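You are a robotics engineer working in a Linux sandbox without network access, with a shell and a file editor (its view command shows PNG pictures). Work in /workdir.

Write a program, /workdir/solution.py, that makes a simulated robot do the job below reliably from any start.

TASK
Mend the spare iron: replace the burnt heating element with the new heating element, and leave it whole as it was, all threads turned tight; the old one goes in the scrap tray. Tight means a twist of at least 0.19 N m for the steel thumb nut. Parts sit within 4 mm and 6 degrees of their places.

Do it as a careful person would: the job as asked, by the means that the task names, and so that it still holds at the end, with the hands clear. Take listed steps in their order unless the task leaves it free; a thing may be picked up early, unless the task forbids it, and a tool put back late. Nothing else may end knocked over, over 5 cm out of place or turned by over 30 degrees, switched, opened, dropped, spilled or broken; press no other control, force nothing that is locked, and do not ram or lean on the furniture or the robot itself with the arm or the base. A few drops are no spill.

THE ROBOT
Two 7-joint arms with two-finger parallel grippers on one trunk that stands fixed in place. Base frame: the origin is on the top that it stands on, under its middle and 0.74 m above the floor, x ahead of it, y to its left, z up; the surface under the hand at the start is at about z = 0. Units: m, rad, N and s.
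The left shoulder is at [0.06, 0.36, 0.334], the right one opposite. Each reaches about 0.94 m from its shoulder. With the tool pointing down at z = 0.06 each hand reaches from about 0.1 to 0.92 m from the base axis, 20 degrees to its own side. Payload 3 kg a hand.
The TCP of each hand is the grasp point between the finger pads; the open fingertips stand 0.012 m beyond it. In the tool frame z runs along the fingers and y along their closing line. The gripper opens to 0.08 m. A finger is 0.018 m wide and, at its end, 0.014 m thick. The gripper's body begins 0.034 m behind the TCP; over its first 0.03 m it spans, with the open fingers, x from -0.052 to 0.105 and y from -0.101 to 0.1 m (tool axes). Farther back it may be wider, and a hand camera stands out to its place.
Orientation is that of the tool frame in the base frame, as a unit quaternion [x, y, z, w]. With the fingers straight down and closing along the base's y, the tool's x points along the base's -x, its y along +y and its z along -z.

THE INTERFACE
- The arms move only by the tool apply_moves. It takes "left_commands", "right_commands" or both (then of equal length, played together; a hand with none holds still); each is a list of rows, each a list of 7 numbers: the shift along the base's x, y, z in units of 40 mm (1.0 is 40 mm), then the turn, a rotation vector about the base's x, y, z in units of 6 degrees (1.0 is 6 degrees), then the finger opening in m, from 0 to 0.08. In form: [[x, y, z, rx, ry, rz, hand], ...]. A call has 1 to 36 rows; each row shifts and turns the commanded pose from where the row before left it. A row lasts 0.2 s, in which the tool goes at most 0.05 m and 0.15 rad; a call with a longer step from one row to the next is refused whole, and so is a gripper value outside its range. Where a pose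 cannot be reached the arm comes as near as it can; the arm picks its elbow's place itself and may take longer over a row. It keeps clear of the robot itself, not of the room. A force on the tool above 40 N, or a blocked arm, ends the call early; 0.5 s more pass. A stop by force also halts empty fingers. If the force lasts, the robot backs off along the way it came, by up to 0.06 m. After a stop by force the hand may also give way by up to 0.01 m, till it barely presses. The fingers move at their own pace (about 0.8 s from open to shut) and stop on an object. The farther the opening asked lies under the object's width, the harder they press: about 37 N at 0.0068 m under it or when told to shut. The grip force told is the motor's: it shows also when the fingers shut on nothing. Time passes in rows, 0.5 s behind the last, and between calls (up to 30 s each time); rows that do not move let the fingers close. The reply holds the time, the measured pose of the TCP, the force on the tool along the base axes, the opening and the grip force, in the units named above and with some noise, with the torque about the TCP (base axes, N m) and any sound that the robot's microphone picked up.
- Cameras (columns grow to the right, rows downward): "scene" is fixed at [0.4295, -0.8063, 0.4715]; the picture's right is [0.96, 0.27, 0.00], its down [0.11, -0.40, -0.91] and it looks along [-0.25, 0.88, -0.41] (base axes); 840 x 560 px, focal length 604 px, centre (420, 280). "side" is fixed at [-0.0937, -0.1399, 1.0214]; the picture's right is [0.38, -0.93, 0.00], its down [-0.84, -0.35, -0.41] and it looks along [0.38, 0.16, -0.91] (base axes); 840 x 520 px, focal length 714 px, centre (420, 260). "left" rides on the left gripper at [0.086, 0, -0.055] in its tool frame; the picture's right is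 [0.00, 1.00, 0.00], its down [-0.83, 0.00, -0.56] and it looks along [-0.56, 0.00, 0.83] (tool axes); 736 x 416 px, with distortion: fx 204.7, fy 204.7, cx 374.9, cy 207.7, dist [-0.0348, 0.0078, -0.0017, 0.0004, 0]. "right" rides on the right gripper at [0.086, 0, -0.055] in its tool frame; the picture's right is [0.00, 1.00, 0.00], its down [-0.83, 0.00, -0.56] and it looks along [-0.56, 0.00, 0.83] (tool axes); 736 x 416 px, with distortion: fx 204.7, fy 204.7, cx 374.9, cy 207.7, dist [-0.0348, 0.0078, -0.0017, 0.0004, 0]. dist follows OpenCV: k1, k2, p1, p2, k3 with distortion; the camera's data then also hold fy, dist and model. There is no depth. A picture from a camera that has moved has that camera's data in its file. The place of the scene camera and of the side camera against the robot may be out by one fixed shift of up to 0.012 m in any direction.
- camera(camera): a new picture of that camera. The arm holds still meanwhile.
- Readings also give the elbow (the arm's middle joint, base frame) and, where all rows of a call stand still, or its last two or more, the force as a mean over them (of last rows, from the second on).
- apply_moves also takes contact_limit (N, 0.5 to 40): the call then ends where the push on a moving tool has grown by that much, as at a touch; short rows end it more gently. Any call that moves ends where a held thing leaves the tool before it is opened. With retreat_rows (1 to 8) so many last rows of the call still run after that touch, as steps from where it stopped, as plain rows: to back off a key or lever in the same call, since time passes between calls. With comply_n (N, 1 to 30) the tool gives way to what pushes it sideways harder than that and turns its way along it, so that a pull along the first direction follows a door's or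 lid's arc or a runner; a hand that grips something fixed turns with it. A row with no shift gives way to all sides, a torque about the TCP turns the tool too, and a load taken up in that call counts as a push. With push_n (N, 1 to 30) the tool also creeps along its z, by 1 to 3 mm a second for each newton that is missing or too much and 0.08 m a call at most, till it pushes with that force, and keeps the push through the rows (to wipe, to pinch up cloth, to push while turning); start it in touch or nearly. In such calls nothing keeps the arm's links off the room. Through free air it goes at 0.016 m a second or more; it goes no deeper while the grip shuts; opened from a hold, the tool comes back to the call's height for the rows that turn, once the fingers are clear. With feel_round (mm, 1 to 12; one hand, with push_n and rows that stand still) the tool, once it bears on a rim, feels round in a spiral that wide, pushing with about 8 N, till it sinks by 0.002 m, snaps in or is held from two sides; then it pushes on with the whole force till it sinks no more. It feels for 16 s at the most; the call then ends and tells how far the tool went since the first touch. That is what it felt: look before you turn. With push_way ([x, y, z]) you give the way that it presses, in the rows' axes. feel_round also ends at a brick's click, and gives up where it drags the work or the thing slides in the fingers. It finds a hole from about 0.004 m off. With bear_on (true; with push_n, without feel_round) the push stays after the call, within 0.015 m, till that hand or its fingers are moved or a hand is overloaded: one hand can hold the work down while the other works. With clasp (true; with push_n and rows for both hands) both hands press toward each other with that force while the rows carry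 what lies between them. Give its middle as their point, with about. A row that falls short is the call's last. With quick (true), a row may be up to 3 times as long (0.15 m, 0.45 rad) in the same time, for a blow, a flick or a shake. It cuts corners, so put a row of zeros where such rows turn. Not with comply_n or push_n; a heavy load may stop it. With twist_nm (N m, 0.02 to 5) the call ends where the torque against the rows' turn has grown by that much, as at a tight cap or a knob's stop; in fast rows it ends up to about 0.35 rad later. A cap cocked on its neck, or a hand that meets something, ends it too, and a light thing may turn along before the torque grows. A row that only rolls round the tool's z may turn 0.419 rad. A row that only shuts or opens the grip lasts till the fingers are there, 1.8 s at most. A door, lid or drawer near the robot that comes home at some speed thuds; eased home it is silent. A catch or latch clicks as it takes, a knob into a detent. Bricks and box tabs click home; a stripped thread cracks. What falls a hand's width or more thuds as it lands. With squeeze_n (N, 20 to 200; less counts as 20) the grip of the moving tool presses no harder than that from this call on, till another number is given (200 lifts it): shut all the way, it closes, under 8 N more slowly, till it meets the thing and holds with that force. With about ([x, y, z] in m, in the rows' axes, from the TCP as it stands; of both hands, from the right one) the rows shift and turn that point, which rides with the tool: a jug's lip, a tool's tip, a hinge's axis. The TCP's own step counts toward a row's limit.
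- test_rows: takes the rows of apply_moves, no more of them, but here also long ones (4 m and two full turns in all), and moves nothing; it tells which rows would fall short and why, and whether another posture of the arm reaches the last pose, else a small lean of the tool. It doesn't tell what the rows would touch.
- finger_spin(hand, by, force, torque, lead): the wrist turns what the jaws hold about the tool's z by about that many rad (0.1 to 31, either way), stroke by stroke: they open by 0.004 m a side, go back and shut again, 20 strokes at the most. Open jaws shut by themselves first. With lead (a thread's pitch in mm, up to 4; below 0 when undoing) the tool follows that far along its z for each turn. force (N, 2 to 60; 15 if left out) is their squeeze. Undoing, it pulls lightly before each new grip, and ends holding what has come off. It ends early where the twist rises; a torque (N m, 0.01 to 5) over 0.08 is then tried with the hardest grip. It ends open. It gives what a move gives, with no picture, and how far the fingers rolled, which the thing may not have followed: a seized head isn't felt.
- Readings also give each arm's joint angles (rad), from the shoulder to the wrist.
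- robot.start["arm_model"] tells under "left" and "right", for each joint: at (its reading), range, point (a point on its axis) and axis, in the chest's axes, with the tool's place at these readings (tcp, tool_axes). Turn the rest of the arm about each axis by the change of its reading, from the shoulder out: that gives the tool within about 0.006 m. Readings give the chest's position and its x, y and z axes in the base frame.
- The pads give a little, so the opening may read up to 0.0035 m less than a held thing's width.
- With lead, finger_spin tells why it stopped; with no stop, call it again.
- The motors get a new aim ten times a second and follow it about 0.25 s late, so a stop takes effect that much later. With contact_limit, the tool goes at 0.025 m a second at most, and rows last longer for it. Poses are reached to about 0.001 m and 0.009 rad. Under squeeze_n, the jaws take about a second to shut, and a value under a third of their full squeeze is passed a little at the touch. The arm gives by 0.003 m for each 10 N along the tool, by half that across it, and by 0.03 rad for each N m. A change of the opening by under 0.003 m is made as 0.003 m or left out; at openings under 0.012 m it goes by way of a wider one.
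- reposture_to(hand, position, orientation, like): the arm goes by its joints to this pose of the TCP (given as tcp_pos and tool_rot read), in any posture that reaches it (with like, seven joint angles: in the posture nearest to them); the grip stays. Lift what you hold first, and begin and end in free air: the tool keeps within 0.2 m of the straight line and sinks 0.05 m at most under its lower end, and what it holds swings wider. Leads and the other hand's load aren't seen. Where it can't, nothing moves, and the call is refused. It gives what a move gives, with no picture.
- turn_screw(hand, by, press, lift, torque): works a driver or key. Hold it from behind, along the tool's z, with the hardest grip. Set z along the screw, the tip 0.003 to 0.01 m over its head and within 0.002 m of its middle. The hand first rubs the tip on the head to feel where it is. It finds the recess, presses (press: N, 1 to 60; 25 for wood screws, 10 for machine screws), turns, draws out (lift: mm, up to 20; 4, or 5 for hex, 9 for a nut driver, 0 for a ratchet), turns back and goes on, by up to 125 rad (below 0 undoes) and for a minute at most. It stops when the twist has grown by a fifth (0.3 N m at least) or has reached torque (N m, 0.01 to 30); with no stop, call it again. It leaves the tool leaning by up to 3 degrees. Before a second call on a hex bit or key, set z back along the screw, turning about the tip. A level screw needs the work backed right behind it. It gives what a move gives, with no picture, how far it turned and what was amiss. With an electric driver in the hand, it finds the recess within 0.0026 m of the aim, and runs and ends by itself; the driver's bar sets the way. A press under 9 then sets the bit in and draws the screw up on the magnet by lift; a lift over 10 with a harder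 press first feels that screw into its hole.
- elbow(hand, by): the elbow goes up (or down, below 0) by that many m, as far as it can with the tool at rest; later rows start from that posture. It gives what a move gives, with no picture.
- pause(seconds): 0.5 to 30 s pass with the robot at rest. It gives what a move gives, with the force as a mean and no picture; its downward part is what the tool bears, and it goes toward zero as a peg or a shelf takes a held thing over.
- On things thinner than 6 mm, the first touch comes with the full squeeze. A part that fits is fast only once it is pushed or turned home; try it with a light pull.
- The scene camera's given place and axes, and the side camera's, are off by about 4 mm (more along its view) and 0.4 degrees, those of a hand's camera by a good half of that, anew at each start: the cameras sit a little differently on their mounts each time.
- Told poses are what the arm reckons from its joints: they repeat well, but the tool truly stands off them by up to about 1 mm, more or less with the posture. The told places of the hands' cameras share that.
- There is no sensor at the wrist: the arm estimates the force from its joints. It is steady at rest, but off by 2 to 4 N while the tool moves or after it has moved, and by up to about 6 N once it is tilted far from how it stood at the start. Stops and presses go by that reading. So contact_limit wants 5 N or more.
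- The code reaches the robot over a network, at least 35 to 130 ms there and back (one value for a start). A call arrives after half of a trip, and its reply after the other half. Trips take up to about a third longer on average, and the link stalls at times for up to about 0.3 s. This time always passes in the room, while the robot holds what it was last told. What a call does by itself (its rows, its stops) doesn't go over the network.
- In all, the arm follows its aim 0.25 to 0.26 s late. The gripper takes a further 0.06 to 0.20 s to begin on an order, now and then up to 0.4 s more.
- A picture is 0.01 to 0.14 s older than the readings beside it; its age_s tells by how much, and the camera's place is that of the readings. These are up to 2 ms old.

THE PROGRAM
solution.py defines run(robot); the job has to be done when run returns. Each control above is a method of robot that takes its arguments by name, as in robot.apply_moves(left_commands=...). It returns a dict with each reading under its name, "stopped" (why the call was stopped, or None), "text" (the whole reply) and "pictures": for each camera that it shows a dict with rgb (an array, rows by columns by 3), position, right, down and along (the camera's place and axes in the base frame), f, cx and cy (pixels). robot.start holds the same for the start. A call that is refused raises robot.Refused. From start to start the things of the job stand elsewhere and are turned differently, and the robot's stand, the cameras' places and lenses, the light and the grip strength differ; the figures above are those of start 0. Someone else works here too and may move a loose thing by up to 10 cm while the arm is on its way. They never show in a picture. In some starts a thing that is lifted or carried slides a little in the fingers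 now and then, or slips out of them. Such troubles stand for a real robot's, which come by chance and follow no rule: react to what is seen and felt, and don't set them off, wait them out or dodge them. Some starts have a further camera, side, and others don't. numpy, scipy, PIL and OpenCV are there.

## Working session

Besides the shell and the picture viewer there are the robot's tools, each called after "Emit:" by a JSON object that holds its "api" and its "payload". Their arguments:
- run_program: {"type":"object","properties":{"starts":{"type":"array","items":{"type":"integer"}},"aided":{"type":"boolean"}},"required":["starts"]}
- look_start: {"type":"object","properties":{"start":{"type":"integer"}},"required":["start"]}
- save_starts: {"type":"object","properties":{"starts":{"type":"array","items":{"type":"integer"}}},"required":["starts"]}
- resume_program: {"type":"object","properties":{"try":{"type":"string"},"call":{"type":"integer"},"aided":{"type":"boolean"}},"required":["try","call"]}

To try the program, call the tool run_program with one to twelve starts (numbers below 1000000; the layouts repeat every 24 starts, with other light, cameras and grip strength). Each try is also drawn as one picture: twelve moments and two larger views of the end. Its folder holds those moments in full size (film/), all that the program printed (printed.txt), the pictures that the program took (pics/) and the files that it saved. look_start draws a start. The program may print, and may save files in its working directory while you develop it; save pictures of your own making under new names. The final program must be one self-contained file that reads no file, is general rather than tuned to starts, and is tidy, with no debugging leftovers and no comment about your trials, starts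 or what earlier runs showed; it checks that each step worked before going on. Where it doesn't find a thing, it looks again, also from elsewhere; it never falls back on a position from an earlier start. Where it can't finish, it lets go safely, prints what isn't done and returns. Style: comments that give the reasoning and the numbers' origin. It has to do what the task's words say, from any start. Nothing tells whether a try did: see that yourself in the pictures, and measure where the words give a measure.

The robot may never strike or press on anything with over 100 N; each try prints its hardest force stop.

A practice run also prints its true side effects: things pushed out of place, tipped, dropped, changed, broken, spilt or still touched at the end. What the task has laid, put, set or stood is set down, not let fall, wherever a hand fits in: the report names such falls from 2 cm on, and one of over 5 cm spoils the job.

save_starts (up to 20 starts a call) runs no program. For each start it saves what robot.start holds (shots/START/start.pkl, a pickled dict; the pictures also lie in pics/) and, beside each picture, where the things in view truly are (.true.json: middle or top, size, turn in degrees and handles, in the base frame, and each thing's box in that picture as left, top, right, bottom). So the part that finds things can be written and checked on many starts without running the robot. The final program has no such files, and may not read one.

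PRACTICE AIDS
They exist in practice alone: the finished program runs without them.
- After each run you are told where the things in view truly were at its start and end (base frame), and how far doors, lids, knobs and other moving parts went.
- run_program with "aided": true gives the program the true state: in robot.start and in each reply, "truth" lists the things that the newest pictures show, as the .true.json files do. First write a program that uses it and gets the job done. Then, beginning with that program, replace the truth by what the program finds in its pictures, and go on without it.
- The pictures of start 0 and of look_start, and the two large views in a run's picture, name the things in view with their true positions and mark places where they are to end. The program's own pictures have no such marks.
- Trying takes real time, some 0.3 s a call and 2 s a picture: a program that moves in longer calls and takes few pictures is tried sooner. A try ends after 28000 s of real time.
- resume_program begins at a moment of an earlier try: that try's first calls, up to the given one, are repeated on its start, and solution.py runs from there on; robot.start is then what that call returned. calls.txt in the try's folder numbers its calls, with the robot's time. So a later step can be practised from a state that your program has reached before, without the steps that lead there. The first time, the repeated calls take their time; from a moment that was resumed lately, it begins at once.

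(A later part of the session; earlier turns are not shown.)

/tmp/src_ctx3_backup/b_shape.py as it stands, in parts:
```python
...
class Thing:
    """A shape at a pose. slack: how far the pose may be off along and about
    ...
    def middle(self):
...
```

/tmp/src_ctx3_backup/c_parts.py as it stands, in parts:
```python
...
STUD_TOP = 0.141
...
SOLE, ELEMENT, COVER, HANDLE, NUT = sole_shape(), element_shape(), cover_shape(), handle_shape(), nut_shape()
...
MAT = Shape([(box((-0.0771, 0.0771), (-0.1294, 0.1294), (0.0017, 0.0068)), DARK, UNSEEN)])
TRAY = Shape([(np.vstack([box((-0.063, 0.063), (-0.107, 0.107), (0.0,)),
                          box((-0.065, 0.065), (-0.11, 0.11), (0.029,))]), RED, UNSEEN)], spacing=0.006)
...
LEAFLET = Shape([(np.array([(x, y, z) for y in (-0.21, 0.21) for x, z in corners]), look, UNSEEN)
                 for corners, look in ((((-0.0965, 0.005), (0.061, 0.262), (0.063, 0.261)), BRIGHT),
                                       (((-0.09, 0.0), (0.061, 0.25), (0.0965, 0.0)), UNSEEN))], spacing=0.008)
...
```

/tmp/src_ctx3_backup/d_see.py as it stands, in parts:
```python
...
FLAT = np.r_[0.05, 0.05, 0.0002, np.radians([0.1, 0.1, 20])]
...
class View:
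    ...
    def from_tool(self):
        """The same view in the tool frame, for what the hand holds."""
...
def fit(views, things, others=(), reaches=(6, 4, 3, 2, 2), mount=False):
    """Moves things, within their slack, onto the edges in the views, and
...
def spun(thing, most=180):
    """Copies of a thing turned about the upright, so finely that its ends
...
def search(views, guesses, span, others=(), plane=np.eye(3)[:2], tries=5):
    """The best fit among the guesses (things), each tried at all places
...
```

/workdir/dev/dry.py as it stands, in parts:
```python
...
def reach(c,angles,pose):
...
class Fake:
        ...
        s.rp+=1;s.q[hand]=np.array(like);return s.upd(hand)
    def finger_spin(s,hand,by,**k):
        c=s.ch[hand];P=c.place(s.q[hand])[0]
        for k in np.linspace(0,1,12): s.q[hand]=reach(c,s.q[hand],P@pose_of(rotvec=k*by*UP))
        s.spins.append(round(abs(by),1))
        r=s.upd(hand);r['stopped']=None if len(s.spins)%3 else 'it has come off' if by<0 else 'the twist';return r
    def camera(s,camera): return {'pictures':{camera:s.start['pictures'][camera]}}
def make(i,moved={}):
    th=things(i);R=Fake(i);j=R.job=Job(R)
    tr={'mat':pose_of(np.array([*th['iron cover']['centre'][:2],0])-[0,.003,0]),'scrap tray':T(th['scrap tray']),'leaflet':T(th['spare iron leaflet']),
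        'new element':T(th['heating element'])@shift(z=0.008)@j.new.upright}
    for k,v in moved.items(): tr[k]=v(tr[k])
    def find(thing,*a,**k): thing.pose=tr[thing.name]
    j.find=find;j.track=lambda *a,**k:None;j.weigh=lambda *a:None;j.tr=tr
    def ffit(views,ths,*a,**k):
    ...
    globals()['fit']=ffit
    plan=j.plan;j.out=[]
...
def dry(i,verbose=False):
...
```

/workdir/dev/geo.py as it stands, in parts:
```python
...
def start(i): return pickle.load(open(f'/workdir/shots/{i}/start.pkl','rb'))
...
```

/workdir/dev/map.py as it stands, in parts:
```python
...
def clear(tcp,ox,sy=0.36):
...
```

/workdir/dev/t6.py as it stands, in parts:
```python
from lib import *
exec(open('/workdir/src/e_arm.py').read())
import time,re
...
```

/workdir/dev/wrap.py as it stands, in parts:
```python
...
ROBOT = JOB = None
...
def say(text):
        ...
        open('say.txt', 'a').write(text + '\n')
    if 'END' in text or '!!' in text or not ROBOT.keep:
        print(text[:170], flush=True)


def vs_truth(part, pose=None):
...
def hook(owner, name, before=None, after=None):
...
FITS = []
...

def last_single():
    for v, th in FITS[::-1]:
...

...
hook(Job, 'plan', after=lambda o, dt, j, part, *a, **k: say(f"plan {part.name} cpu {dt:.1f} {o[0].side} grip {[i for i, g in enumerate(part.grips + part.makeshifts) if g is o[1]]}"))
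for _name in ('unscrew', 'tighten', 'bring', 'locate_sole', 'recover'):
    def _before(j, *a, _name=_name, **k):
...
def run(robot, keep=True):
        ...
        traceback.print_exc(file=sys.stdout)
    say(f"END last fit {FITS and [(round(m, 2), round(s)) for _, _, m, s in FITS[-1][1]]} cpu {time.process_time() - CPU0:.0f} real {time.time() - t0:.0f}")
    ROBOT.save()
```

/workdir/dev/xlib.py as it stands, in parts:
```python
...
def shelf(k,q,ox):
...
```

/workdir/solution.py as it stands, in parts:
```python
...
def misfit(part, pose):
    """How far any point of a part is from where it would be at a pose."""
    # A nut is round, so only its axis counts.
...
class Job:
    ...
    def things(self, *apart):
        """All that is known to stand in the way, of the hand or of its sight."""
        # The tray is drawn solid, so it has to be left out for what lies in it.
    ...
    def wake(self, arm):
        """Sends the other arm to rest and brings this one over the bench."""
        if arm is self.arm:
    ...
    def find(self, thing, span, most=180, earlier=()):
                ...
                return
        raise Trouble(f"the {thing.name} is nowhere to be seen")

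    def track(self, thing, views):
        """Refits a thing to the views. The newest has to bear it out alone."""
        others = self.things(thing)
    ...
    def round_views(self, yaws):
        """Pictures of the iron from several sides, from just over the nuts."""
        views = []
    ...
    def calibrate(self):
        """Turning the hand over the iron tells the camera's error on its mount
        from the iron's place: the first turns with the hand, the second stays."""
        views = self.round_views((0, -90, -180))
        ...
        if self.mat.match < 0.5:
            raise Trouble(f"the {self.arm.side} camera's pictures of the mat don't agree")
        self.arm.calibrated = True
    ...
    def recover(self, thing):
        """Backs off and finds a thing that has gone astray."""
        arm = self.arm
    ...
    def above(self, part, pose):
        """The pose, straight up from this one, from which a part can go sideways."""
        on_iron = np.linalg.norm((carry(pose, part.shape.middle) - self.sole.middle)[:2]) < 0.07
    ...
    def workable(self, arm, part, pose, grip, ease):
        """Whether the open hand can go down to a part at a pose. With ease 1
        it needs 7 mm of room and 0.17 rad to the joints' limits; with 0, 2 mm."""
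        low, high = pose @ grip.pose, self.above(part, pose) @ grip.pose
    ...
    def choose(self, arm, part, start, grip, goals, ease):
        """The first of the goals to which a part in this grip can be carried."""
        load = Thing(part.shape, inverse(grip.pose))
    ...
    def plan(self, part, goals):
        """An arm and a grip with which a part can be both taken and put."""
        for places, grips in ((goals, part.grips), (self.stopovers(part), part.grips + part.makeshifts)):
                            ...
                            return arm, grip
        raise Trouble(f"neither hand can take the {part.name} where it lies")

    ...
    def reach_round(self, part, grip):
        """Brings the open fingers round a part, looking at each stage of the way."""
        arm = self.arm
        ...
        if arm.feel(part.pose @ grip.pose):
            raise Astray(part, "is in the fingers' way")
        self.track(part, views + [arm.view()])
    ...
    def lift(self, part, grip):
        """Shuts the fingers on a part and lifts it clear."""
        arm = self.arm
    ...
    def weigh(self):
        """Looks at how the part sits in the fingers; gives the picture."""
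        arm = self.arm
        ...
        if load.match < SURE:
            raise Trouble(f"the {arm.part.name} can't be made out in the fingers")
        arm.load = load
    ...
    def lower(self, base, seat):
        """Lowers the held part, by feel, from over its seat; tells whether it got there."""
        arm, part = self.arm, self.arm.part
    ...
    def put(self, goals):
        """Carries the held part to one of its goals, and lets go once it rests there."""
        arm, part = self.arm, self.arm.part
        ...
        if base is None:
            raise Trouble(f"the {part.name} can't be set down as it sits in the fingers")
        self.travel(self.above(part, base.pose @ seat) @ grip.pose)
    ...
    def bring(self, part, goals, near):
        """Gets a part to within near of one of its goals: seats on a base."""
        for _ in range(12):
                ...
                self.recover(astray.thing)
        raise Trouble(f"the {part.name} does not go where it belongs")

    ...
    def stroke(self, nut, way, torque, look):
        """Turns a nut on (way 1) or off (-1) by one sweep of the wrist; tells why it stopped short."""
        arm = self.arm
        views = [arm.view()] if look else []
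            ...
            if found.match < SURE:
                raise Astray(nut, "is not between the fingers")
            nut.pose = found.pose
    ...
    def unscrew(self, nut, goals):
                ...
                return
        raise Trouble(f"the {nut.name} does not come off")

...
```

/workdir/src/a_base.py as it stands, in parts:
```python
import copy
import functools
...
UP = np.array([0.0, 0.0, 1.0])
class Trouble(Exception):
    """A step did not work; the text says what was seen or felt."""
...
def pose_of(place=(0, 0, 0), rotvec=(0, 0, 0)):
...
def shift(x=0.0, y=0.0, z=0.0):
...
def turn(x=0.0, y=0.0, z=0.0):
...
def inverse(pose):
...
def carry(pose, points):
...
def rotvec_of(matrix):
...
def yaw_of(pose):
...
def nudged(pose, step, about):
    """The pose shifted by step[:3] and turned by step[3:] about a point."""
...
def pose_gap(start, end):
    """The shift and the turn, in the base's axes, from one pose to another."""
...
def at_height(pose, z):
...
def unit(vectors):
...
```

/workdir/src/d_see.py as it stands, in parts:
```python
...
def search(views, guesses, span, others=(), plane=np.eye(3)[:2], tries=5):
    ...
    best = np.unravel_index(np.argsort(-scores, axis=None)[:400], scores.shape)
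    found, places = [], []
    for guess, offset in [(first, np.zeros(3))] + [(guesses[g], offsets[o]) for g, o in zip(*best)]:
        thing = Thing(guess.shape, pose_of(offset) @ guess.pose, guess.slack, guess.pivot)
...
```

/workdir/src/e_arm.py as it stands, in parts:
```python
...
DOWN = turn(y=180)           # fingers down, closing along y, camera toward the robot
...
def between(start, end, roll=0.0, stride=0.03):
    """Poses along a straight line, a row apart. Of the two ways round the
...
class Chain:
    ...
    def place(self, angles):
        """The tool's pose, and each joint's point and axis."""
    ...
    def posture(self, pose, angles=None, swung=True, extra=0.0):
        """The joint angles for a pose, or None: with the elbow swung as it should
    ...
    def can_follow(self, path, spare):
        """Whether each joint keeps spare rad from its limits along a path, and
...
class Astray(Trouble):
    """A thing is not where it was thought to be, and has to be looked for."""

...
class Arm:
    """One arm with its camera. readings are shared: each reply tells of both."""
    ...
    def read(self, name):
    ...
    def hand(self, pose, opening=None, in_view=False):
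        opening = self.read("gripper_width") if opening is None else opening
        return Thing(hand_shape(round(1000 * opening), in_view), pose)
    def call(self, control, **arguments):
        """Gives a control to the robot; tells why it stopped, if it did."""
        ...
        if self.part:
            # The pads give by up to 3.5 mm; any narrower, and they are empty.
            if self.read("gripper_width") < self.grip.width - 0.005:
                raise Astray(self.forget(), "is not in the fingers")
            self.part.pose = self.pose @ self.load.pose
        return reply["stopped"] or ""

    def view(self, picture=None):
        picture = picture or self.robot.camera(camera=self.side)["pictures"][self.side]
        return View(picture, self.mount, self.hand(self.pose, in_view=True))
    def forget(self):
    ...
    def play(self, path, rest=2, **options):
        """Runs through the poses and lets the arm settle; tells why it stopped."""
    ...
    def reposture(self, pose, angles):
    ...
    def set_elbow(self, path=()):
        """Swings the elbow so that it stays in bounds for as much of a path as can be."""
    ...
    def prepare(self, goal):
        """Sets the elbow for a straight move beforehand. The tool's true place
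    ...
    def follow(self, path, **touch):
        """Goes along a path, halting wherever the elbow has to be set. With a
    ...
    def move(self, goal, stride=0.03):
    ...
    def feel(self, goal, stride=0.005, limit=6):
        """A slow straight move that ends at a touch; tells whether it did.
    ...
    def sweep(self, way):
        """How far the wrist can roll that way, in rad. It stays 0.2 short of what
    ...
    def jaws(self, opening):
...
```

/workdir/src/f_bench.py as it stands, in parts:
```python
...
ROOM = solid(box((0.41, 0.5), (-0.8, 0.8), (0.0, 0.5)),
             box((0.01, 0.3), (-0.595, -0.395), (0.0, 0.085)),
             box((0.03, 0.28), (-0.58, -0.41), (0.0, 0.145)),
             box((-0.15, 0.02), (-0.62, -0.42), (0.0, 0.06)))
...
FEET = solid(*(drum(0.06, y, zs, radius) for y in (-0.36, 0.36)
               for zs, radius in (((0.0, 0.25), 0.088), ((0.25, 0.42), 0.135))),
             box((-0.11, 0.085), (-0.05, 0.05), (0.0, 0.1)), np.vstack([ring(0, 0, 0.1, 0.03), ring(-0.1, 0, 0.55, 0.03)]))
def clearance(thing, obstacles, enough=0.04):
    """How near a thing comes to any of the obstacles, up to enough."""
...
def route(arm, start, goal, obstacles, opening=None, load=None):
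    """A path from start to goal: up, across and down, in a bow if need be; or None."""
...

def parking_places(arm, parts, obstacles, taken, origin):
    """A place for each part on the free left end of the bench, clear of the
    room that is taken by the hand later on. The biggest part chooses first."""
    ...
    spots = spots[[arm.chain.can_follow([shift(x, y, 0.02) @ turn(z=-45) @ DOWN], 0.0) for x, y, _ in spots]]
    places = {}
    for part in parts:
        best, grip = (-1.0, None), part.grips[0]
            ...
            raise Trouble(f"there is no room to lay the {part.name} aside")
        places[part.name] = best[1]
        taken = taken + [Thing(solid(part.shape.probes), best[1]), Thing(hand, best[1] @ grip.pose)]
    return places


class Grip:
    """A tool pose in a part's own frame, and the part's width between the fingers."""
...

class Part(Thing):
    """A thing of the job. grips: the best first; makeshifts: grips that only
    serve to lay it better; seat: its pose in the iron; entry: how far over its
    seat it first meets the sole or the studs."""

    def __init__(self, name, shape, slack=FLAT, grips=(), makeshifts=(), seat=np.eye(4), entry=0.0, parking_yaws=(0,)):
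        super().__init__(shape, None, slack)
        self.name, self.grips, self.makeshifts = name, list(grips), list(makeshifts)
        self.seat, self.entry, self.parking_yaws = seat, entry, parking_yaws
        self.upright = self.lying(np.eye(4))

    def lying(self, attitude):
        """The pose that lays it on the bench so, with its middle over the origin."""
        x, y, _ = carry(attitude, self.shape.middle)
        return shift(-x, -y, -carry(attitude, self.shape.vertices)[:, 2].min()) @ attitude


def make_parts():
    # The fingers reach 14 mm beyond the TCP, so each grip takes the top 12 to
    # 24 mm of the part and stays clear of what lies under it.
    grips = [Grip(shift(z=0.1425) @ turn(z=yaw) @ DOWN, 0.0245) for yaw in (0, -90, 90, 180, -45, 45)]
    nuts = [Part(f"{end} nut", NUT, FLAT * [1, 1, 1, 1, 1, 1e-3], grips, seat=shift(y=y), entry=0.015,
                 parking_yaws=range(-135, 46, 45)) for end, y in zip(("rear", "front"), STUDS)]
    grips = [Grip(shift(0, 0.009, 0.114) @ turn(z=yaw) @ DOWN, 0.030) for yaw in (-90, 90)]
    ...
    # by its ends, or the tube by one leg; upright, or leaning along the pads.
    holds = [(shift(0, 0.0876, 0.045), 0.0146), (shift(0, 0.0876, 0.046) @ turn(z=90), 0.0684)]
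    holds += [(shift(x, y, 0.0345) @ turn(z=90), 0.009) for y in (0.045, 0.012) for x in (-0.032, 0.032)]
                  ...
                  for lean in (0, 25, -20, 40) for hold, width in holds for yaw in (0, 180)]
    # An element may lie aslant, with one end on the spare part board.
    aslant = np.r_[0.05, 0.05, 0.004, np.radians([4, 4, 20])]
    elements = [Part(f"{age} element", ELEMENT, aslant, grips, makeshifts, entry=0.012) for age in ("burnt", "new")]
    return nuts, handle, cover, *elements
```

```bash
cd /workdir; python3 - <<'E'
def rep(a,b):
    global s
    assert s.count(a)==1,(s.count(a),a)
    s=s.replace(a,b)
p='src/f_bench.py';s=open(p).read()
a=s.index("class Part(Thing):");b=s.index("def make_parts():")
s=s[:a]+'''class Part(Thing):
    """A thing of the job. grips: the best first; makeshifts: grips that only
    serve to lay it better; seat: its pose in the iron; entry: how far over its
    seat it first meets the sole or the studs; ups: the ways in which it can lie,
    as its own directions that then point up; asides: poses in which it can be
    laid aside, in the frame of the bench."""

    def __init__(self, name, shape, slack=FLAT, grips=(), makeshifts=(), seat=np.eye(4), entry=0.0,
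                 ups=(UP,), parking_yaws=(0,)):
        super().__init__(shape, None, slack)
        self.name, self.grips, self.makeshifts = name, list(grips), list(makeshifts)
        self.seat, self.entry, self.ups, self.parking_yaws = seat, entry, ups, parking_yaws
        self.upright, self.asides = self.laid(pose_of(-shape.middle), UP), []

    def laid(self, pose, up, z=0.0):
        """The pose next to this one in which it lies at height z, that way up."""
        way = pose[:3, :3] @ up
        axis = unit(np.cross(way, UP) + 1e-9 * pose[:3, 1])
        pose = nudged(pose, np.r_[0, 0, 0, np.arccos(way[2].clip(-1, 1)) * axis], carry(pose, self.shape.middle))
        return shift(z=z - carry(pose, self.shape.vertices)[:, 2].min()) @ pose


'''+s[b:]
a=s.index("    holds = [(shift(0, 0.0876");b=s.index("    # An element may lie aslant")
s=s[:a]+'''    holds = [(shift(0, 0.0876, 0.044), 0.0146), (shift(0, 0.0876, 0.044) @ turn(z=90), 0.0684)]
    holds += [(shift(x, y, 0.0335) @ turn(z=90), 0.009) for y in (0.045, 0.012) for x in (-0.032, 0.032)]
    # Leaning, the corners of the fingers dip 2.5 mm lower than their ends did.
    makeshifts = [Grip(shift(z=0.0025 * bool(lean)) @ hold @ turn(z=yaw) @ turn(y=lean) @ DOWN, width)
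                  for hold, width in holds for lean in (0, 25, -20, 40) for yaw in (0, 180)]
'''+s[b:]
rep('''    return nuts, handle, cover, *elements''','''    for element in elements:
        # The spare lies to the right of the mat, where both hands reach.
        element.asides = [shift(x, y) @ turn(z=yaw) @ element.upright for yaw in (0, 30, -30, 60, -60, 90, -90)
                          for y in (-0.255, -0.2, -0.3) for x in (0.06, 0.1, 0.02, 0.14)]
    return nuts, handle, cover, *elements''')
rep('''def parking_places(arm, parts, obstacles, taken, origin):
    """A place for each part on''','''def allot_parking(arm, parts, obstacles, taken, origin):
    """Gives each part a place on''')
rep("    places = {}\n","")
rep("        places[part.name] = best[1]\n","        part.asides = [pose_of(-origin) @ best[1]]\n")
rep("    return places\n","")
open(p,'w').write(s)

p='src/e_arm.py';s=open(p).read()
rep('''            # The pads give by up to 3.5 mm; any narrower, and they are empty.
            if self.read("gripper_width") < self.grip.width - 0.005:
                raise Astray(self.forget(), "is not in the fingers")
            self.part.pose = self.pose @ self.load.pose
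''','''            self.part.pose = self.pose @ self.load.pose
            # The pads give by up to 3.5 mm; any narrower, and they are empty.
            if self.read("gripper_width") < self.grip.width - 0.005:
                raise Astray(self.forget(), "is not in the fingers")
''')
open(p,'w').write(s)

p='src/d_see.py';s=open(p).read()
rep('''    found, places = [], []
''','''    # Where a twin is known to lie, a fit would only find that.
    found, places = [], [carry(twin.pose, twin.shape.probes) for twin in others if twin.shape is first.shape]
''')
open(p,'w').write(s)
E
cat > src/g_job.py <<'E'
# ---------------------------------------------------------------------------
# The job.
# ---------------------------------------------------------------------------

# An arm that is not needed waits folded at its own side, the elbow behind it.
RESTING = np.array([-0.5, -0.55, -0.45, 2.8, -0.3, 0.88, 0.0])
# Where an arm takes up its work. On the way between the two the hand rises by
# 0.1 m, so both lie low enough to keep the wrist under the shelf.
READY = {"left": shift(0.3, 0.0, 0.22) @ DOWN, "right": shift(0.33, -0.14, 0.22) @ DOWN}
SURE = 0.35        # the match from which a thing counts as seen; true fits give 0.6 to 0.95
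THREAD = 0.006     # a nut takes the thread this far over its seat; the pitch is 1 mm
TIGHT = 0.25       # N m: the task's 0.19, and room for the noise of the wrist's estimate
# What can slide between the pads, in the tool's axes: along and about x, y and z.
IN_HAND = np.r_[0.004, 0.0005, 0.004, np.radians([1.5, 8, 3])]
# Slack of a thing that may lie on anything, and of one that was seen a moment
# ago: the hand's told place is off by up to 1 mm, more or less with the posture.
LOOSE = np.r_[0.05, 0.05, 0.004, np.radians([5, 5, 20])]
SETTLED = np.r_[0.001, 0.001, 0.0002, np.radians([0.1, 0.1, 0.5])]
LEVELS = (0.0, 0.004, 0.008)     # the bench, the tray's floor, and the mat or the spare part board


def misfit(part, pose):
    """How far any point of a part is from where it would be at a pose."""
    # A nut is round, so only its axis counts.
    points = np.outer((0.122, 0.147), UP) if part.shape is NUT else part.shape.probes
    return np.linalg.norm(carry(part.pose, points) - carry(pose, points), axis=1).max()


class Job:
    def __init__(self, robot):
        self.nuts, self.handle, self.cover, self.burnt, self.new = make_parts()
        self.parts = [*self.nuts, self.handle, self.cover, self.burnt, self.new]
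        self.mat, self.sole = Part("mat", MAT), Part("sole", SOLE)
        self.tray, self.leaflet = Part("scrap tray", TRAY), Part("leaflet", LEAFLET)
        self.bench = Thing(ROOM, None)
        self.start, readings = robot.start, dict(robot.start)
        self.left, self.right = (Arm(robot, side, readings, [self.bench, self.leaflet]) for side in ("left", "right"))
        self.arm = None       # only one arm is over the bench at a time

    def things(self, *apart):
        """All that is known to stand in the way, of the hand or of its sight."""
        # The tray is drawn solid, so it has to be left out for what lies in it.
        apart += (self.tray,) * (self.burnt in apart)
        things = [self.bench, self.mat, self.sole, self.tray, self.leaflet, *self.parts]
        return [Thing(FEET, np.eye(4))] + [t for t in things if t.pose is not None and t not in apart]

    def seated(self):
        return [p for p in self.parts if p.pose is not None and misfit(p, self.sole.pose @ p.seat) < 0.008]

    # -- Moving about --------------------------------------------------------

    def way_to(self, *goals):
        """A path to the first of the goals that the hand can get to, or None."""
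        arm = self.arm
        paths = (route(arm, arm.pose, goal, self.things(arm.part), load=arm.load) for goal in goals)
        return next(filter(None, paths), None)

    def travel(self, *goals):
        """Goes to one of the goals, if need be by way of where the arm takes up its work."""
        arm, ready = self.arm, READY[self.arm.side]
        path = not arm.flipped and self.way_to(*goals)
        if not path:
            arm.follow(self.way_to(ready))
            if arm.flipped:
                arm.reposture(ready, arm.chain.posture(ready))
            path = self.way_to(*goals)
        if not path:
            raise Trouble(f"the {arm.side} hand has no clear way to {goals[0][:3, 3].round(3)}")
        arm.follow(path)

    def rest(self, arm):
        if arm is self.arm:
            self.travel(READY[arm.side])
            self.arm = None
        arm.reposture(arm.chain.place(RESTING)[0], RESTING)

    def wake(self, arm):
        """Sends the other arm to rest and brings this one over the bench."""
        if arm is not self.arm:
            self.rest(self.right if arm is self.left else self.left)
            arm.reposture(READY[arm.side], arm.chain.posture(READY[arm.side]))
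            self.arm = arm
        if not arm.calibrated and self.sole.pose is not None:
            self.calibrate()

    # -- Looking -------------------------------------------------------------

    def outlooks(self, point, heights=(0.24,), yaws=(0, -70, 70, -140, 140)):
        """Pictures of a point from each side that the hand can get to."""
        for yaw in yaws:
            path = self.way_to(*(shift(*point[:2], z) @ turn(z=yaw) @ shift(-back, aside) @ DOWN
                                 for back in (0.0, 0.07, -0.05, 0.14) for z in heights for aside in (0, 0.08, -0.08)))
            if path:
                self.arm.follow(path)
                yield self.arm.view()

    def find(self, thing, span, guesses, earlier=()):
        """Looks for a thing within span of the guesses: from where the hand
        is, then from all round. Gives the picture that shows it."""
        for view in itertools.chain([self.arm.view()], self.outlooks(thing.middle)):
            found = search([*earlier, view], guesses, span, self.things(thing))
            if found.match > SURE + 0.1:
                thing.pose = found.pose
                return view
        raise Trouble(f"the {thing.name} is nowhere to be seen")

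    def find_part(self, part, span):
        """Looks for a part that may lie any way up. A second look, from close
        by and from another side, tells its height and whether it lies aslant."""
        guesses = [Thing(part.shape, part.pose, LOOSE)]
        for up in part.ups:
            guesses += spun(Thing(part.shape, part.laid(part.pose, up, LEVELS[1]), LOOSE))
        views = [self.find(part, span, guesses)]
        yaws = sorted(range(-150, 91, 30), key=lambda yaw: abs(abs(yaw - yaw_of(self.arm.pose @ DOWN)) - 60))
        views += itertools.islice(self.outlooks(part.middle, part.middle[2] + np.array([0.11, 0.15, 0.2]), yaws), 1)
        up = max(part.ups, key=lambda up: part.pose[2, :3] @ up)
        guesses = [Thing(part.shape, part.laid(part.pose, up, z), slack) for slack in (FLAT, LOOSE) for z in LEVELS]
        fits = [search(views, [guess], 0.01, self.things(part), tries=2)
                for guess in guesses + [Thing(part.shape, part.pose, LOOSE)]]
        # More freedom always fits a little better, so it has to be clearly better.
        part.pose = max(fits, key=lambda thing: thing.match + 0.03 * (thing.slack is FLAT)).pose

    def track(self, thing, views, slack=None):
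        """Refits a thing to the views. The newest has to bear it out alone."""
        others = self.things(thing)
        check = Thing(thing.shape, thing.pose, thing.slack if slack is None else slack)
        fit(views[-1:], [check], others)
        if check.seen < 120:     # too little of it shows to tell
            return
        if check.match < SURE or misfit(thing, check.pose) > 0.01:
            raise Astray(thing, "is not where it was")
        thing.pose = check.pose
        if len(views) > 1:
            fit(views, [thing], others, reaches=(3, 2, 2))

    def round_views(self, yaws):
        """Pictures of the iron from several sides, from just over the nuts."""
        views = []
        for yaw in yaws:
            self.travel(*(shift(*self.sole.pose[:2, 3], 0.19) @ shift(*aside) @ turn(z=yaw * self.arm.chain.side) @ DOWN
                          for aside in ((0, 0), (0.02, 0.05), (0.03, 0.09), (-0.04, 0))))
            views.append(self.arm.view())
        return views

    def calibrate(self):
        """Turning the hand over the iron tells the camera's error on its mount
        from the iron's place: the first turns with the hand, the second stays."""
        views = self.round_views((0, -90, -180))
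        iron = [self.mat, self.sole] + [p for p in self.seated() if p is not self.burnt]
        on_mat = [inverse(self.mat.pose) @ thing.pose for thing in iron]
        fit(views, [self.mat], self.things(self.mat), reaches=(12, 9, 6, 4, 3), mount=True)
        for thing, pose in zip(iron, on_mat):
            thing.pose = self.mat.pose @ pose
        fit(views, iron, reaches=(4, 3, 2, 2), mount=True)
        if self.mat.match < 0.5:
            raise Trouble(f"the {self.arm.side} camera's pictures of the mat don't agree")
        self.arm.calibrated = True

    def survey(self):
        first = self.left.view(self.start["pictures"]["left"])
        # Back and down first: that takes the forearms away from the shelf.
        for arm in (self.left, self.right):
            x, y, _ = arm.pose[:3, 3]
            arm.play(between(arm.pose, shift(max(x - 0.08, 0.36), y, 0.29) @ DOWN))
        self.wake(self.left)
        self.travel(shift(z=0.05) @ READY["left"])
        self.mat.pose = shift(0.3, -0.05)
        view = self.find(self.mat, 0.18, spun(self.mat, 90))
        # The mat looks the same both ways round; the cover's outline does not.
        ways = [Thing(COVER, self.mat.pose @ turn(z=yaw), FLAT) for yaw in (0, 180)]
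        for way in ways:
            fit([view], [way], [Thing(HANDLE, way.pose)])
        self.mat.pose = self.mat.pose @ turn(z=0 if ways[0].match > ways[1].match else 180)
        for thing in (self.sole, *self.nuts, self.handle, self.cover, self.burnt):
            thing.pose = self.mat.pose @ thing.seat
        self.bench.pose = pose_of(self.mat.pose[:3, 3])
        self.calibrate()
        self.burnt.pose = self.sole.pose
        self.travel(self.bench.pose @ shift(z=0.26) @ DOWN)
        # The leaflet stands behind the mat, the tray to its left, the spare to its right.
        self.leaflet.pose = self.bench.pose @ shift(x=0.28)
        self.find(self.leaflet, 0.18, spun(self.leaflet, 15), [first])
        self.tray.pose = self.bench.pose @ shift(0.05, 0.3)
        self.find(self.tray, 0.15, spun(self.tray, 90))
        self.travel(*(shift(0.34, self.bench.pose[1, 3] - y, 0.22) @ turn(z=-30) @ DOWN for y in (0.17, 0.14, 0.1)))
        self.new.pose = self.bench.pose @ shift(0.05, -0.26, LEVELS[2]) @ self.new.upright
        self.find_part(self.new, 0.16)

    def recover(self, thing):
        """Backs off and finds a thing that has gone astray."""
        arm = self.arm
        if not arm.part:
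            arm.jaws(min(arm.read("gripper_width") + 0.018, 0.08))
        arm.feel(shift(z=np.clip(0.21 - arm.pose[2, 3], 0.0, 0.1)) @ arm.pose, limit=15)
        iron = [self.sole, *self.seated()]
        if thing in iron:
            # The whole iron may have been moved. Its uppermost wide part shows best where to.
            lead = self.cover if self.cover in iron else self.sole
            before = lead.pose
            self.find(lead, 0.12, spun(lead, 60))
            for other in iron:
                if other is not lead:
                    other.pose = lead.pose @ inverse(before) @ other.pose
        if thing is self.tray:
            self.find(thing, 0.15, spun(thing, 90))
        elif thing is not self.sole:
            self.find_part(thing, 0.15)

    def persist(self, step, *arguments):
        """Does a step, and finds again whatever turns out to have moved."""
        for _ in range(5):
            try:
                return step(*arguments)
            except Astray as astray:
                thing = astray.thing
            self.persist(self.recover, thing)
        raise Trouble(f"the {thing.name} keeps going astray")

    # -- Planning ------------------------------------------------------------

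    def above(self, part, pose):
        """The pose, straight up from this one, from which a part can go sideways."""
        on_iron = np.linalg.norm((carry(pose, part.shape.middle) - self.sole.middle)[:2]) < 0.07
        rise = max(STUD_TOP + 0.018 - carry(pose, part.shape.vertices)[:, 2].min(), 0.03) if on_iron else 0.05
        return shift(z=rise) @ pose

    def workable(self, arm, part, pose, grip, ease):
        """Whether the open hand can go down to a part at a pose. With ease 1
        it needs 7 mm of room and 0.17 rad to the joints' limits; with 0, 2 mm."""
        low, high = pose @ grip.pose, self.above(part, pose) @ grip.pose
        path, room = [high] + between(high, low, stride=0.02), 0.002 + 0.005 * ease
        hands = [arm.hand(step, grip.opening) for step in path[::-1]]
        return (carry(low, hands[0].shape.vertices)[:, 2].min() > 0
                and all(arm.chain.can_follow([step], 0.02 + 0.15 * ease) for step in (low, high))
                and all(clearance(hand, self.things(part), room) >= room for hand in hands))

    def choose(self, arm, part, start, grip, goals, *eases):
        """The first of the goals to which a part in this grip can be carried."""
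        load = Thing(part.shape, inverse(grip.pose))
        for ease, (base, seat) in itertools.product(eases, goals):
            pose = base.pose @ seat
            if self.workable(arm, part, pose, grip, ease) and route(
                    arm, start, self.above(part, pose) @ grip.pose, self.things(part), grip.width, load):
                return base, seat
        return None

    def asides(self, part):
        """The places on the bench where a part can be laid just now."""
        return [(self.bench, seat) for seat in part.asides
                if clearance(Thing(part.shape, self.bench.pose @ seat), self.things(part)) > 0.003]

    def stopovers(self, part, goals):
        """Those of them from which a hand can take it to its goal."""
        base, seat = goals[0]
        able = [(arm, grip) for arm in (self.left, self.right) for grip in part.grips
                if self.workable(arm, part, base.pose @ seat, grip, 0)]
        return [(base, seat) for base, seat in self.asides(part) if misfit(part, base.pose @ seat) > 0.02
                and any(self.workable(arm, part, base.pose @ seat, grip, 0.5) for arm, grip in able)]

    def plan(self, part, goals):
        """An arm and a grip with which a part can be both taken and put."""
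        for direct in (True, False):
            places = goals if direct else self.stopovers(part, goals)
            grips = part.grips if direct else part.grips + part.makeshifts
            for grip, ease, arm in itertools.product(grips, (1, 0), (self.left, self.right)):
                high = self.above(part, part.pose) @ grip.pose
                if (self.workable(arm, part, part.pose, grip, ease)
                        and route(arm, READY[arm.side], high, self.things(), grip.opening)
                        and self.choose(arm, part, high, grip, places, ease)):
                    return arm, grip
        raise Trouble(f"neither hand can take the {part.name} where it lies")

    # -- Taking and putting --------------------------------------------------

    def reach_round(self, part, grip):
        """Brings the open fingers round a part, looking at each stage of the way."""
        arm = self.arm
        arm.jaws(grip.opening)
        self.travel(shift(z=0.05) @ part.pose @ grip.pose)
        arm.prepare(part.pose @ grip.pose)
        views = [arm.view()]
        self.track(part, views)
        arm.move(shift(z=0.03) @ part.pose @ grip.pose)
        if arm.feel(part.pose @ grip.pose) and arm.pose[2, 3] > (part.pose @ grip.pose)[2, 3] + 0.003:
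            raise Astray(part, "is in the fingers' way")
        self.track(part, views + [arm.view()])
        if np.linalg.norm(pose_gap(arm.pose, part.pose @ grip.pose)[:2]) > 0.0005:
            arm.play([at_height(part.pose @ grip.pose, arm.pose[2, 3])])

    def lift(self, part, grip):
        """Shuts the fingers on a part and lifts it clear."""
        arm = self.arm
        arm.part, arm.grip, arm.load = part, grip, Thing(part.shape, inverse(grip.pose))
        arm.jaws(0.0)
        arm.move(self.above(part, part.pose) @ grip.pose, stride=0.012)
        self.weigh()

    def weigh(self):
        """Looks at how the part sits in the fingers; gives the picture."""
        arm = self.arm
        view = arm.view()
        # A part seldom turns between the pads, so a fit that has it turn must be clearly better.
        load, swung = (Thing(arm.load.shape, arm.load.pose, IN_HAND * [1, 1, 1, k, k, 1], np.zeros(3)) for k in (0.05, 1))
        for guess in (load, swung):
            fit([view.from_tool()], [guess])
        load = swung if swung.match > load.match + 0.02 else load
        if load.match < SURE + 0.2:
            # It has slid, along the pads or about the line between them.
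            turned = [Thing(load.shape, turn(y=angle) @ arm.load.pose, IN_HAND, np.zeros(3))
                      for angle in sorted(range(-40, 41, 4), key=abs)]
            load = search([view.from_tool()], turned, 0.02, plane=np.eye(3)[::2])
        if load.match < SURE:
            raise Trouble(f"the {arm.part.name} can't be made out in the fingers")
        arm.load = load
        arm.part.pose = arm.pose @ load.pose
        return view

    def lower(self, base, seat):
        """Lowers the held part, by feel, from over its seat; tells whether it got there."""
        arm, part = self.arm, self.arm.part
        home = base.pose @ seat @ inverse(arm.load.pose)

        def left():
            return arm.pose[2, 3] - home[2, 3]

        if base is not self.sole:
            # An element may come to rest on the spare part board.
            spare = LEVELS[2] * (part.shape is ELEMENT and base is self.bench) + 0.003
            if not arm.feel(shift(z=spare) @ home):
                arm.feel(shift(z=-0.003) @ home, 0.001)
            return left() < spare
        entry = part.entry - seat[2, 3]
        if arm.feel(shift(z=entry + 0.005) @ home):
            return False
        touched = arm.feel(shift(z=entry - 0.006) @ home, 0.0015)
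        for _ in range(4):
            if touched:
                if part.shape is ELEMENT:
                    return False
                # It bears on a stud's end, or on the shoulder under its thread: feel round for the bore.
                arm.play([], rest=4, push_n=10, feel_round=3, push_way=[0, 0, -1])
            # The bores rub on the studs with a few newtons, so the touch has to be firmer.
            touched = left() > 0.001 and arm.feel(at_height(arm.pose, home[2, 3] - 0.001), 0.004, limit=9)
            if left() < 0.002:
                return True
        return False

    def put(self, goals):
        """Carries the held part to one of its goals, and lets go once it rests there."""
        arm, part = self.arm, self.arm.part
        grip = Grip(inverse(arm.load.pose), arm.grip.width)
        choice = arm.grip in part.grips and self.choose(arm, part, arm.pose, grip, goals, 1, 0)
        choice = choice or self.choose(arm, part, arm.pose, grip, self.stopovers(part, goals), 1, 0)
        if not choice:
            raise Trouble(f"the {part.name} can't be set down as it sits in the fingers")
        base, seat = choice
        self.travel(self.above(part, base.pose @ seat) @ grip.pose)
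        arm.prepare(base.pose @ seat @ grip.pose)
        view = self.weigh()
        if np.abs(rotvec_of(grip.pose @ arm.load.pose)).max() > 0.05:
            return     # it has turned on the way, so the hand's room has to be judged anew
        if base is not self.bench:
            self.track(base, [view], SETTLED)
        high = self.above(part, base.pose @ seat) @ inverse(arm.load.pose)
        arm.move(high)
        if not self.lower(base, seat):
            arm.move(at_height(arm.pose, high[2, 3]), stride=0.012)
            self.weigh()
            return
        self.weigh()
        arm.forget()
        arm.jaws(grip.opening)
        arm.move(shift(z=0.04) @ arm.pose)
        if base is not self.bench or part.shape is not ELEMENT:
            part.pose = base.pose @ seat
        self.track(part, [arm.view()])

    def bring(self, part, goals, near):
        """Gets a part to within near of one of its goals: seats on a base."""
        for _ in range(12):
            if self.arm.part:
                self.put(goals)
            elif min(misfit(part, base.pose @ seat) for base, seat in goals) < near:
                return
            else:
                arm, grip = self.plan(part, goals)
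                self.wake(arm)
                self.reach_round(part, grip)
                self.lift(part, grip)
        raise Trouble(f"the {part.name} does not go where it belongs")

    # -- The nuts ------------------------------------------------------------

    def rise(self, nut):
        return nut.pose[2, 3] - self.sole.pose[2, 3]

    def stroke(self, nut, way, torque, look):
        """Turns a nut on (way 1) or off (-1) by one sweep of the wrist; tells
        by how many rad, and why it stopped short."""
        arm = self.arm
        views = [arm.view()] if look else []
        if arm.sweep(1) + arm.sweep(-1) < 1.2:
            arm.set_elbow()
        back = arm.sweep(-way)
        upright = turn(z=yaw_of(arm.pose @ DOWN) + way * np.degrees(back)) @ DOWN
        arm.play(between(arm.pose, pose_of((nut.pose @ nut.grips[0].pose)[:3, 3]) @ upright, -way * back))
        if look:
            # The two ends of the sweep show it from two sides, which gives its height.
            found = Thing(NUT, nut.pose, nut.slack + np.r_[0, 0, 0.003, 0, 0, 0])
            fit(views + [arm.view()], [found], self.things(nut))
            if found.match < SURE:
                raise Astray(nut, "is not between the fingers")
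            nut.pose = found.pose
        angle = max(arm.sweep(way), 0.8)
        stopped = arm.call("finger_spin", hand=arm.side, by=way * angle, lead=way, torque=torque)
        if not stopped:
            nut.pose = at_height(nut.pose, np.clip(nut.pose[2, 3] - way * 0.001 * angle / (2 * np.pi), -0.001, THREAD + 0.001))
        return angle, stopped

    def unscrew(self, nut):
        """Undoes a nut, if it is on its stud, and ends holding it."""
        if nut not in self.seated():
            return
        arm, grip = self.plan(nut, self.asides(nut))
        self.wake(arm)
        self.reach_round(nut, grip)
        idle = 0.0
        for count in range(60):     # its six turns take about twenty strokes
            look = count % 4 == 3
            angle, stopped = self.stroke(nut, -1, 0.6, look)
            # Off its thread, a nut may still hang on the stud and not be felt to be
            # free. Once it is seen at the thread's end, two more turns make sure.
            idle = idle + angle if (look or idle) and self.rise(nut) > THREAD - 0.0004 else 0.0
            if "come off" in stopped or idle > 4 * np.pi:
                nut.pose = arm.pose @ inverse(grip.pose)
                self.lift(nut, grip)
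                return
        raise Trouble(f"the {nut.name} does not come off")

    def tighten(self, nut):
        """Runs a nut down its stud; tells whether it has come tight on its seat."""
        if nut not in self.seated():
            return False
        arm, grip = self.plan(nut, [(self.sole, nut.seat @ turn(z=yaw_of(nut.pose)))])
        self.wake(arm)
        self.reach_round(nut, grip)
        stops = 0
        for count in range(60):
            # One stop could be a chance reading; it has to hold at a second try.
            stopped = self.stroke(nut, 1, TIGHT, stops or count % 4 == 3)[1]
            stops = stops + 1 if "torque asked for" in stopped else 0
            if stops == 2 or (count > 16 and self.rise(nut) > THREAD - 0.001):
                break
        arm.jaws(grip.opening)
        arm.move(shift(z=0.04) @ arm.pose)
        self.track(nut, [arm.view()])
        return stops == 2 and self.rise(nut) < 0.002

    def fasten(self, nut):
        on_thread = [(self.sole, shift(z=THREAD) @ nut.seat @ turn(z=yaw)) for yaw in (0, -90, 90, 180)]
        for _ in range(3):
            self.persist(self.bring, nut, on_thread, 0.003)
            if self.persist(self.tighten, nut):
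                return
            # It has not taken the thread, or has jammed on it: off, and on again.
            self.persist(self.unscrew, nut)
        raise Trouble(f"the {nut.name} does not come tight")

    # -- The whole job -------------------------------------------------------

    def look_over(self, *things):
        """Finds exactly where things of the iron are."""
        self.wake(self.left)
        views = self.round_views((-90, 0))
        for thing in things:
            self.track(thing, views)

    def take_apart(self):
        # The tray leaves an element 25 mm to spare on every side.
        scrap = [(self.tray, turn(z=yaw) @ shift(x, y, LEVELS[1]) @ self.burnt.upright)
                 for yaw in (0, 180) for x in (0, -0.012, 0.012) for y in (0, -0.012, 0.012)]
        aside = [self.cover, self.handle, *self.nuts[::-1]]
        hands = [self.left.hand(pose @ self.burnt.grips[0].pose) for pose in (self.burnt.pose, self.tray.pose @ scrap[0][1])]
        allot_parking(self.left, aside, self.things(*aside), hands, self.bench.pose[:3, 3])
        for part in aside[::-1]:
            if part in self.nuts:
                self.persist(self.unscrew, part)
            self.persist(self.bring, part, self.asides(part), 0.015)
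        self.persist(self.bring, self.burnt, scrap, 0.015)

    def put_together(self):
        for part in (self.new, self.cover, self.handle, *self.nuts[::-1]):
            self.persist(self.look_over, self.sole)
            if part in self.nuts:
                self.fasten(part)
            else:
                self.persist(self.bring, part, [(self.sole, part.seat)], 0.004)
        # Drawing one end of the handle down may have eased the nut at the other.
        if not self.persist(self.tighten, self.nuts[1]):
            raise Trouble(f"the {self.nuts[1].name} is not tight")
        outside = [self.cover, self.handle, *self.nuts]
        self.persist(self.look_over, self.sole, *outside)
        for part in outside:
            if misfit(part, self.sole.pose @ part.seat) > 0.004:
                raise Trouble(f"the {part.name} does not sit in its place")

    def mend(self):
        self.survey()
        self.take_apart()
        self.put_together()
        self.rest(self.arm)

    def let_go(self):
        """Sets down what is held, in its place aside or else on whatever is under it, and backs off."""
        arm = self.arm
        if arm.part:
            with contextlib.suppress(Trouble):
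                self.put(self.asides(arm.part))
        if arm.part:
            with contextlib.suppress(Trouble):
                arm.feel(at_height(arm.pose, 0.015))
        arm.forget()
        arm.jaws(min(arm.read("gripper_width") + 0.018, 0.08))
        arm.feel(at_height(arm.pose, max(arm.pose[2, 3], 0.2)))


def run(robot):
    job = Job(robot)
    try:
        job.mend()
    except Trouble as trouble:
        print(f"The iron is not mended: {trouble}.")
        if job.arm:
            with contextlib.suppress(Trouble):
                job.let_go()
E
sed -i 's/^import copy$/import contextlib\nimport copy/' src/a_base.py
python3 - <<'E'
s=open('/workdir/dev/dry.py').read()
s=s.replace("def find(thing,*a,**k): thing.pose=tr[thing.name]","def find(thing,*a,**k): thing.pose=tr[thing.name];return j.arm.view()")
s=s.replace("j.find=find;","j.find=find;j.rise=lambda n:0;globals()['search']=lambda v,g,*a,**k:g[0] if setattr(g[0],'match',float(g[0].pose is j.new.pose)) is None else 0;")
s=s.replace("r['stopped']=None if len(s.spins)%3 else 'it has come off' if by<0 else 'the twist'","r['stopped']=None if len(s.spins)%5<3 else 'it has come off' if by<0 else 'torque asked for'\n        if by>0: s.job.nuts[int(P[1,3]<s.job.sole.pose[1,3])].pose[2,3]=0\n        return r#")
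open('/workdir/dev/dry.py','w').write(s)
s=open('/workdir/dev/wrap.py').read()
s=s.replace("('unscrew', 'tighten', 'bring', 'locate_sole', 'recover')","('unscrew', 'tighten', 'bring', 'look_over', 'recover', 'let_go')")
s=s.replace("def last_single","hook(Job, 'find_part', after=lambda o, dt, j, t, *a, **k: say(f\"found part {t.name} {vs_truth(t)}\"))\nhook(Job, 'tighten', after=lambda o, dt, j, t: say(f\"tightened {t.name} {o} rise {j.rise(t) * 1000:.1f}\"))\n\n\ndef last_single")
s=s.replace("if 'END' in text or '!!' in text or not ROBOT.keep:","if 'END' in text or not ROBOT.keep:")
s=s.replace("""say(f"END last fit {FITS and [(round(m, 2), round(s)) for _, _, m, s in FITS[-1][1]]} cpu""","""say(f"END cpu""")
open('/workdir/dev/wrap.py','w').write(s)
E
cd dev; export OMP_NUM_THREADS=1; (V=1 python3 dry.py $(seq 0 2 23) > d1.txt 2>&1 &  V=1 python3 dry.py $(seq 1 2 23) > d2.txt 2>&1; wait); cat d1.txt d2.txt | cut -c1-200
```

```text
0 r:l0 f:l0 h:l0 c:l0 b:l0 n:r5(4s) n:l0 FAIL the right hand has no clear way to [ 0.33 -0.14  0.22] cpu 28 el 19 rp 4 low 10 joint 0.01 room [1, 1, 19, 56] spin 1.8
2 r:l0 f:l0 h:l0 c:l0 b:l0 n:r19 n:l0 c:l0 h:l0 f:l0 f:l0 r:l0 r:l0 f:l0 ok cpu 26 el 26 rp 7 low 10 joint 0.04 room [0, 4, 46, 30] spin 2.0
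4 r:l0 f:l1 h:l0 c:l0 b:l0 n:r0 c:l0 h:l0 f:l1 f:l0 r:l0 r:l0 f:l0 ok cpu 19 el 26 rp 7 low 10 joint 0.05 room [1, 4, 14, 33] spin 2.0
6 r:l0 f:l0 h:l0 c:l0 b:l0 n:r0 c:l0 h:l0 f:l0 f:l0 r:l0 r:l0 f:l0 ok cpu 25 el 34 rp 7 low 8 joint 0.06 room [0, 3, 45, 40] spin 1.8
8 r:l0 f:l0 h:l0 c:l0 b:l0 n:r0 c:l0 h:l0 f:l0 f:l0 r:l0 r:l0 f:l0 ok cpu 21 el 40 rp 7 low 10 joint 0.02 room [2, 0, 8, 25] spin 2.0
10 r:l0 f:l0 h:l0 c:l0 b:l0 n:l0 c:l0 h:l0 f:l0 f:l0 r:l0 r:l0 f:l0 ok cpu 22 el 33 rp 3 low 10 joint 0.06 room [1, 1, 23, 34] spin 2.0
12 r:l0 f:l0 h:l0 c:l0 b:l0 n:r0 c:l0 h:l0 f:l0 f:l0 r:l0 r:l0 f:l0 ok cpu 22 el 29 rp 7 low 10 joint 0.06 room [0, 6, 4, 41] spin 2.0
14 r:l0 f:l0 h:l0 c:l0 b:l0 n:l0 c:l0 h:l0 f:l0 f:l0 r:l0 r:l0 f:l0 ok cpu 23 el 28 rp 3 low 10 joint 0.02 room [1, 0, 5, 11] spin 2.0
16 r:l0 f:l0 h:l0 c:l0 b:l0 n:r0 c:l0 h:l0 f:l0 f:l0 r:l0 r:l0 f:l0 ok cpu 25 el 35 rp 7 low 8 joint 0.05 room [0, 3, 45, 62] spin 1.9
18 r:l0 f:l0 h:l0 c:l0 b:l0 n:r0 c:l0 h:l0 f:l0 f:l0 r:l0 r:l0 f:l0 ok cpu 23 el 35 rp 7 low 10 joint 0.02 room [0, 2, 32, 13] spin 2.0
20 r:l0 f:l0 h:l0 c:l0 b:l0 n:r1 n:r0 c:l0 h:l0 f:l0 f:l0 r:l0 r:l0 f:l0 ok cpu 29 el 37 rp 7 low 10 joint 0.03 room [3, 3, 6, 42] spin 2.0
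22 r:l0 f:l0 h:l0 c:l0 b:l0 n:r1(3s) n:r0 c:l0 h:l0 f:l0 f:l0 r:l0 r:l0 f:l0 ok cpu 32 el 37 rp 7 low 10 joint -0.00 room [0, 0, 8, 52] spin 2.0
1 r:l0 f:l0 h:l0 c:l0 b:l0 n:l0 c:l0 h:l0 f:l0 f:l0 r:l0 r:l0 f:l0 ok cpu 22 el 29 rp 3 low 10 joint 0.06 room [0, 0, 7, 23] spin 1.8
3 r:l0 f:l0 h:l0 c:l0 b:l0 n:r0 c:l0 h:l0 f:l0 f:l0 r:l0 r:l0 f:l0 ok cpu 21 el 37 rp 7 low 10 joint 0.02 room [1, 1, 7, 16] spin 2.0
5 r:l0 f:l0 h:l0 c:l0 b:l0 n:r0 c:l0 h:l0 f:l0 f:l0 r:l0 r:l0 f:l0 ok cpu 24 el 39 rp 7 low 10 joint -0.02 room [1, 0, 31, 27] spin 2.0
7 r:l0 f:l0 h:l0 c:l0 b:l0 n:r10 n:r0 c:l0 h:l0 f:l0 f:l0 r:l0 r:l0 f:l0 ok cpu 29 el 38 rp 7 low 10 joint 0.01 room [0, 0, 1, 30] spin 2.0
9 r:l0 f:l0 h:l0 c:l0 b:l0 n:r16 n:r0 c:l0 h:l0 f:l0 f:l0 r:l0 r:l0 f:l0 ok cpu 24 el 41 rp 7 low 10 joint 0.01 room [0, 1, 23, 40] spin 2.0
11 r:l0 f:l0 h:l0 c:l0 b:l0 n:r0 c:l0 h:l0 f:l0 f:l0 r:l0 r:l0 f:l0 ok cpu 21 el 38 rp 7 low 10 joint 0.03 room [1, -1, 2, 26] spin 2.0
13 r:l0 f:l0 h:l0 c:l0 b:l0 n:l0 c:l0 h:l0 f:l0 f:l0 r:l0 r:l0 f:l0 ok cpu 20 el 35 rp 3 low 10 joint 0.10 room [2, 0, 11, 37] spin 2.0
15 r:l0 f:l0 h:l0 c:l0 b:l0 n:r0 c:l0 h:l0 f:l0 f:l0 r:l0 r:l0 f:l0 ok cpu 30 el 31 rp 7 low 10 joint 0.03 room [0, 3, 1, 14] spin 2.0
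17 r:l0 f:l0 h:l0 c:l0 b:l0 n:r16 n:l0 c:l0 h:l0 f:l0 f:l0 r:l0 r:l0 f:l0 ok cpu 25 el 37 rp 7 low 10 joint 0.01 room [0, 2, 5, 28] spin 2.0
19 r:l0 f:l0 h:l0 c:l0 b:l0 n:r0 c:l0 h:l0 f:l0 f:l0 r:l0 r:l0 f:l0 ok cpu 20 el 30 rp 7 low 10 joint 0.05 room [0, 4, 5, 9] spin 1.9
21 r:l0 f:l0 h:l0 c:l0 b:l0 n:r2(4s) c:l0 h:l0 f:l0 f:l0 r:l0 r:l0 f:l0 ok cpu 30 el 38 rp 7 low 10 joint 0.01 room [0, 1, 6, 7] spin 1.8
23 r:l0 f:l0 h:l0 c:l0 b:l0 n:r0 c:l0 h:l0 f:l0 f:l0 r:l0 r:l0 f:l0 ok cpu 24 el 29 rp 7 low 10 joint 0.04 room [0, 1, 8, 48] spin 2.0
```

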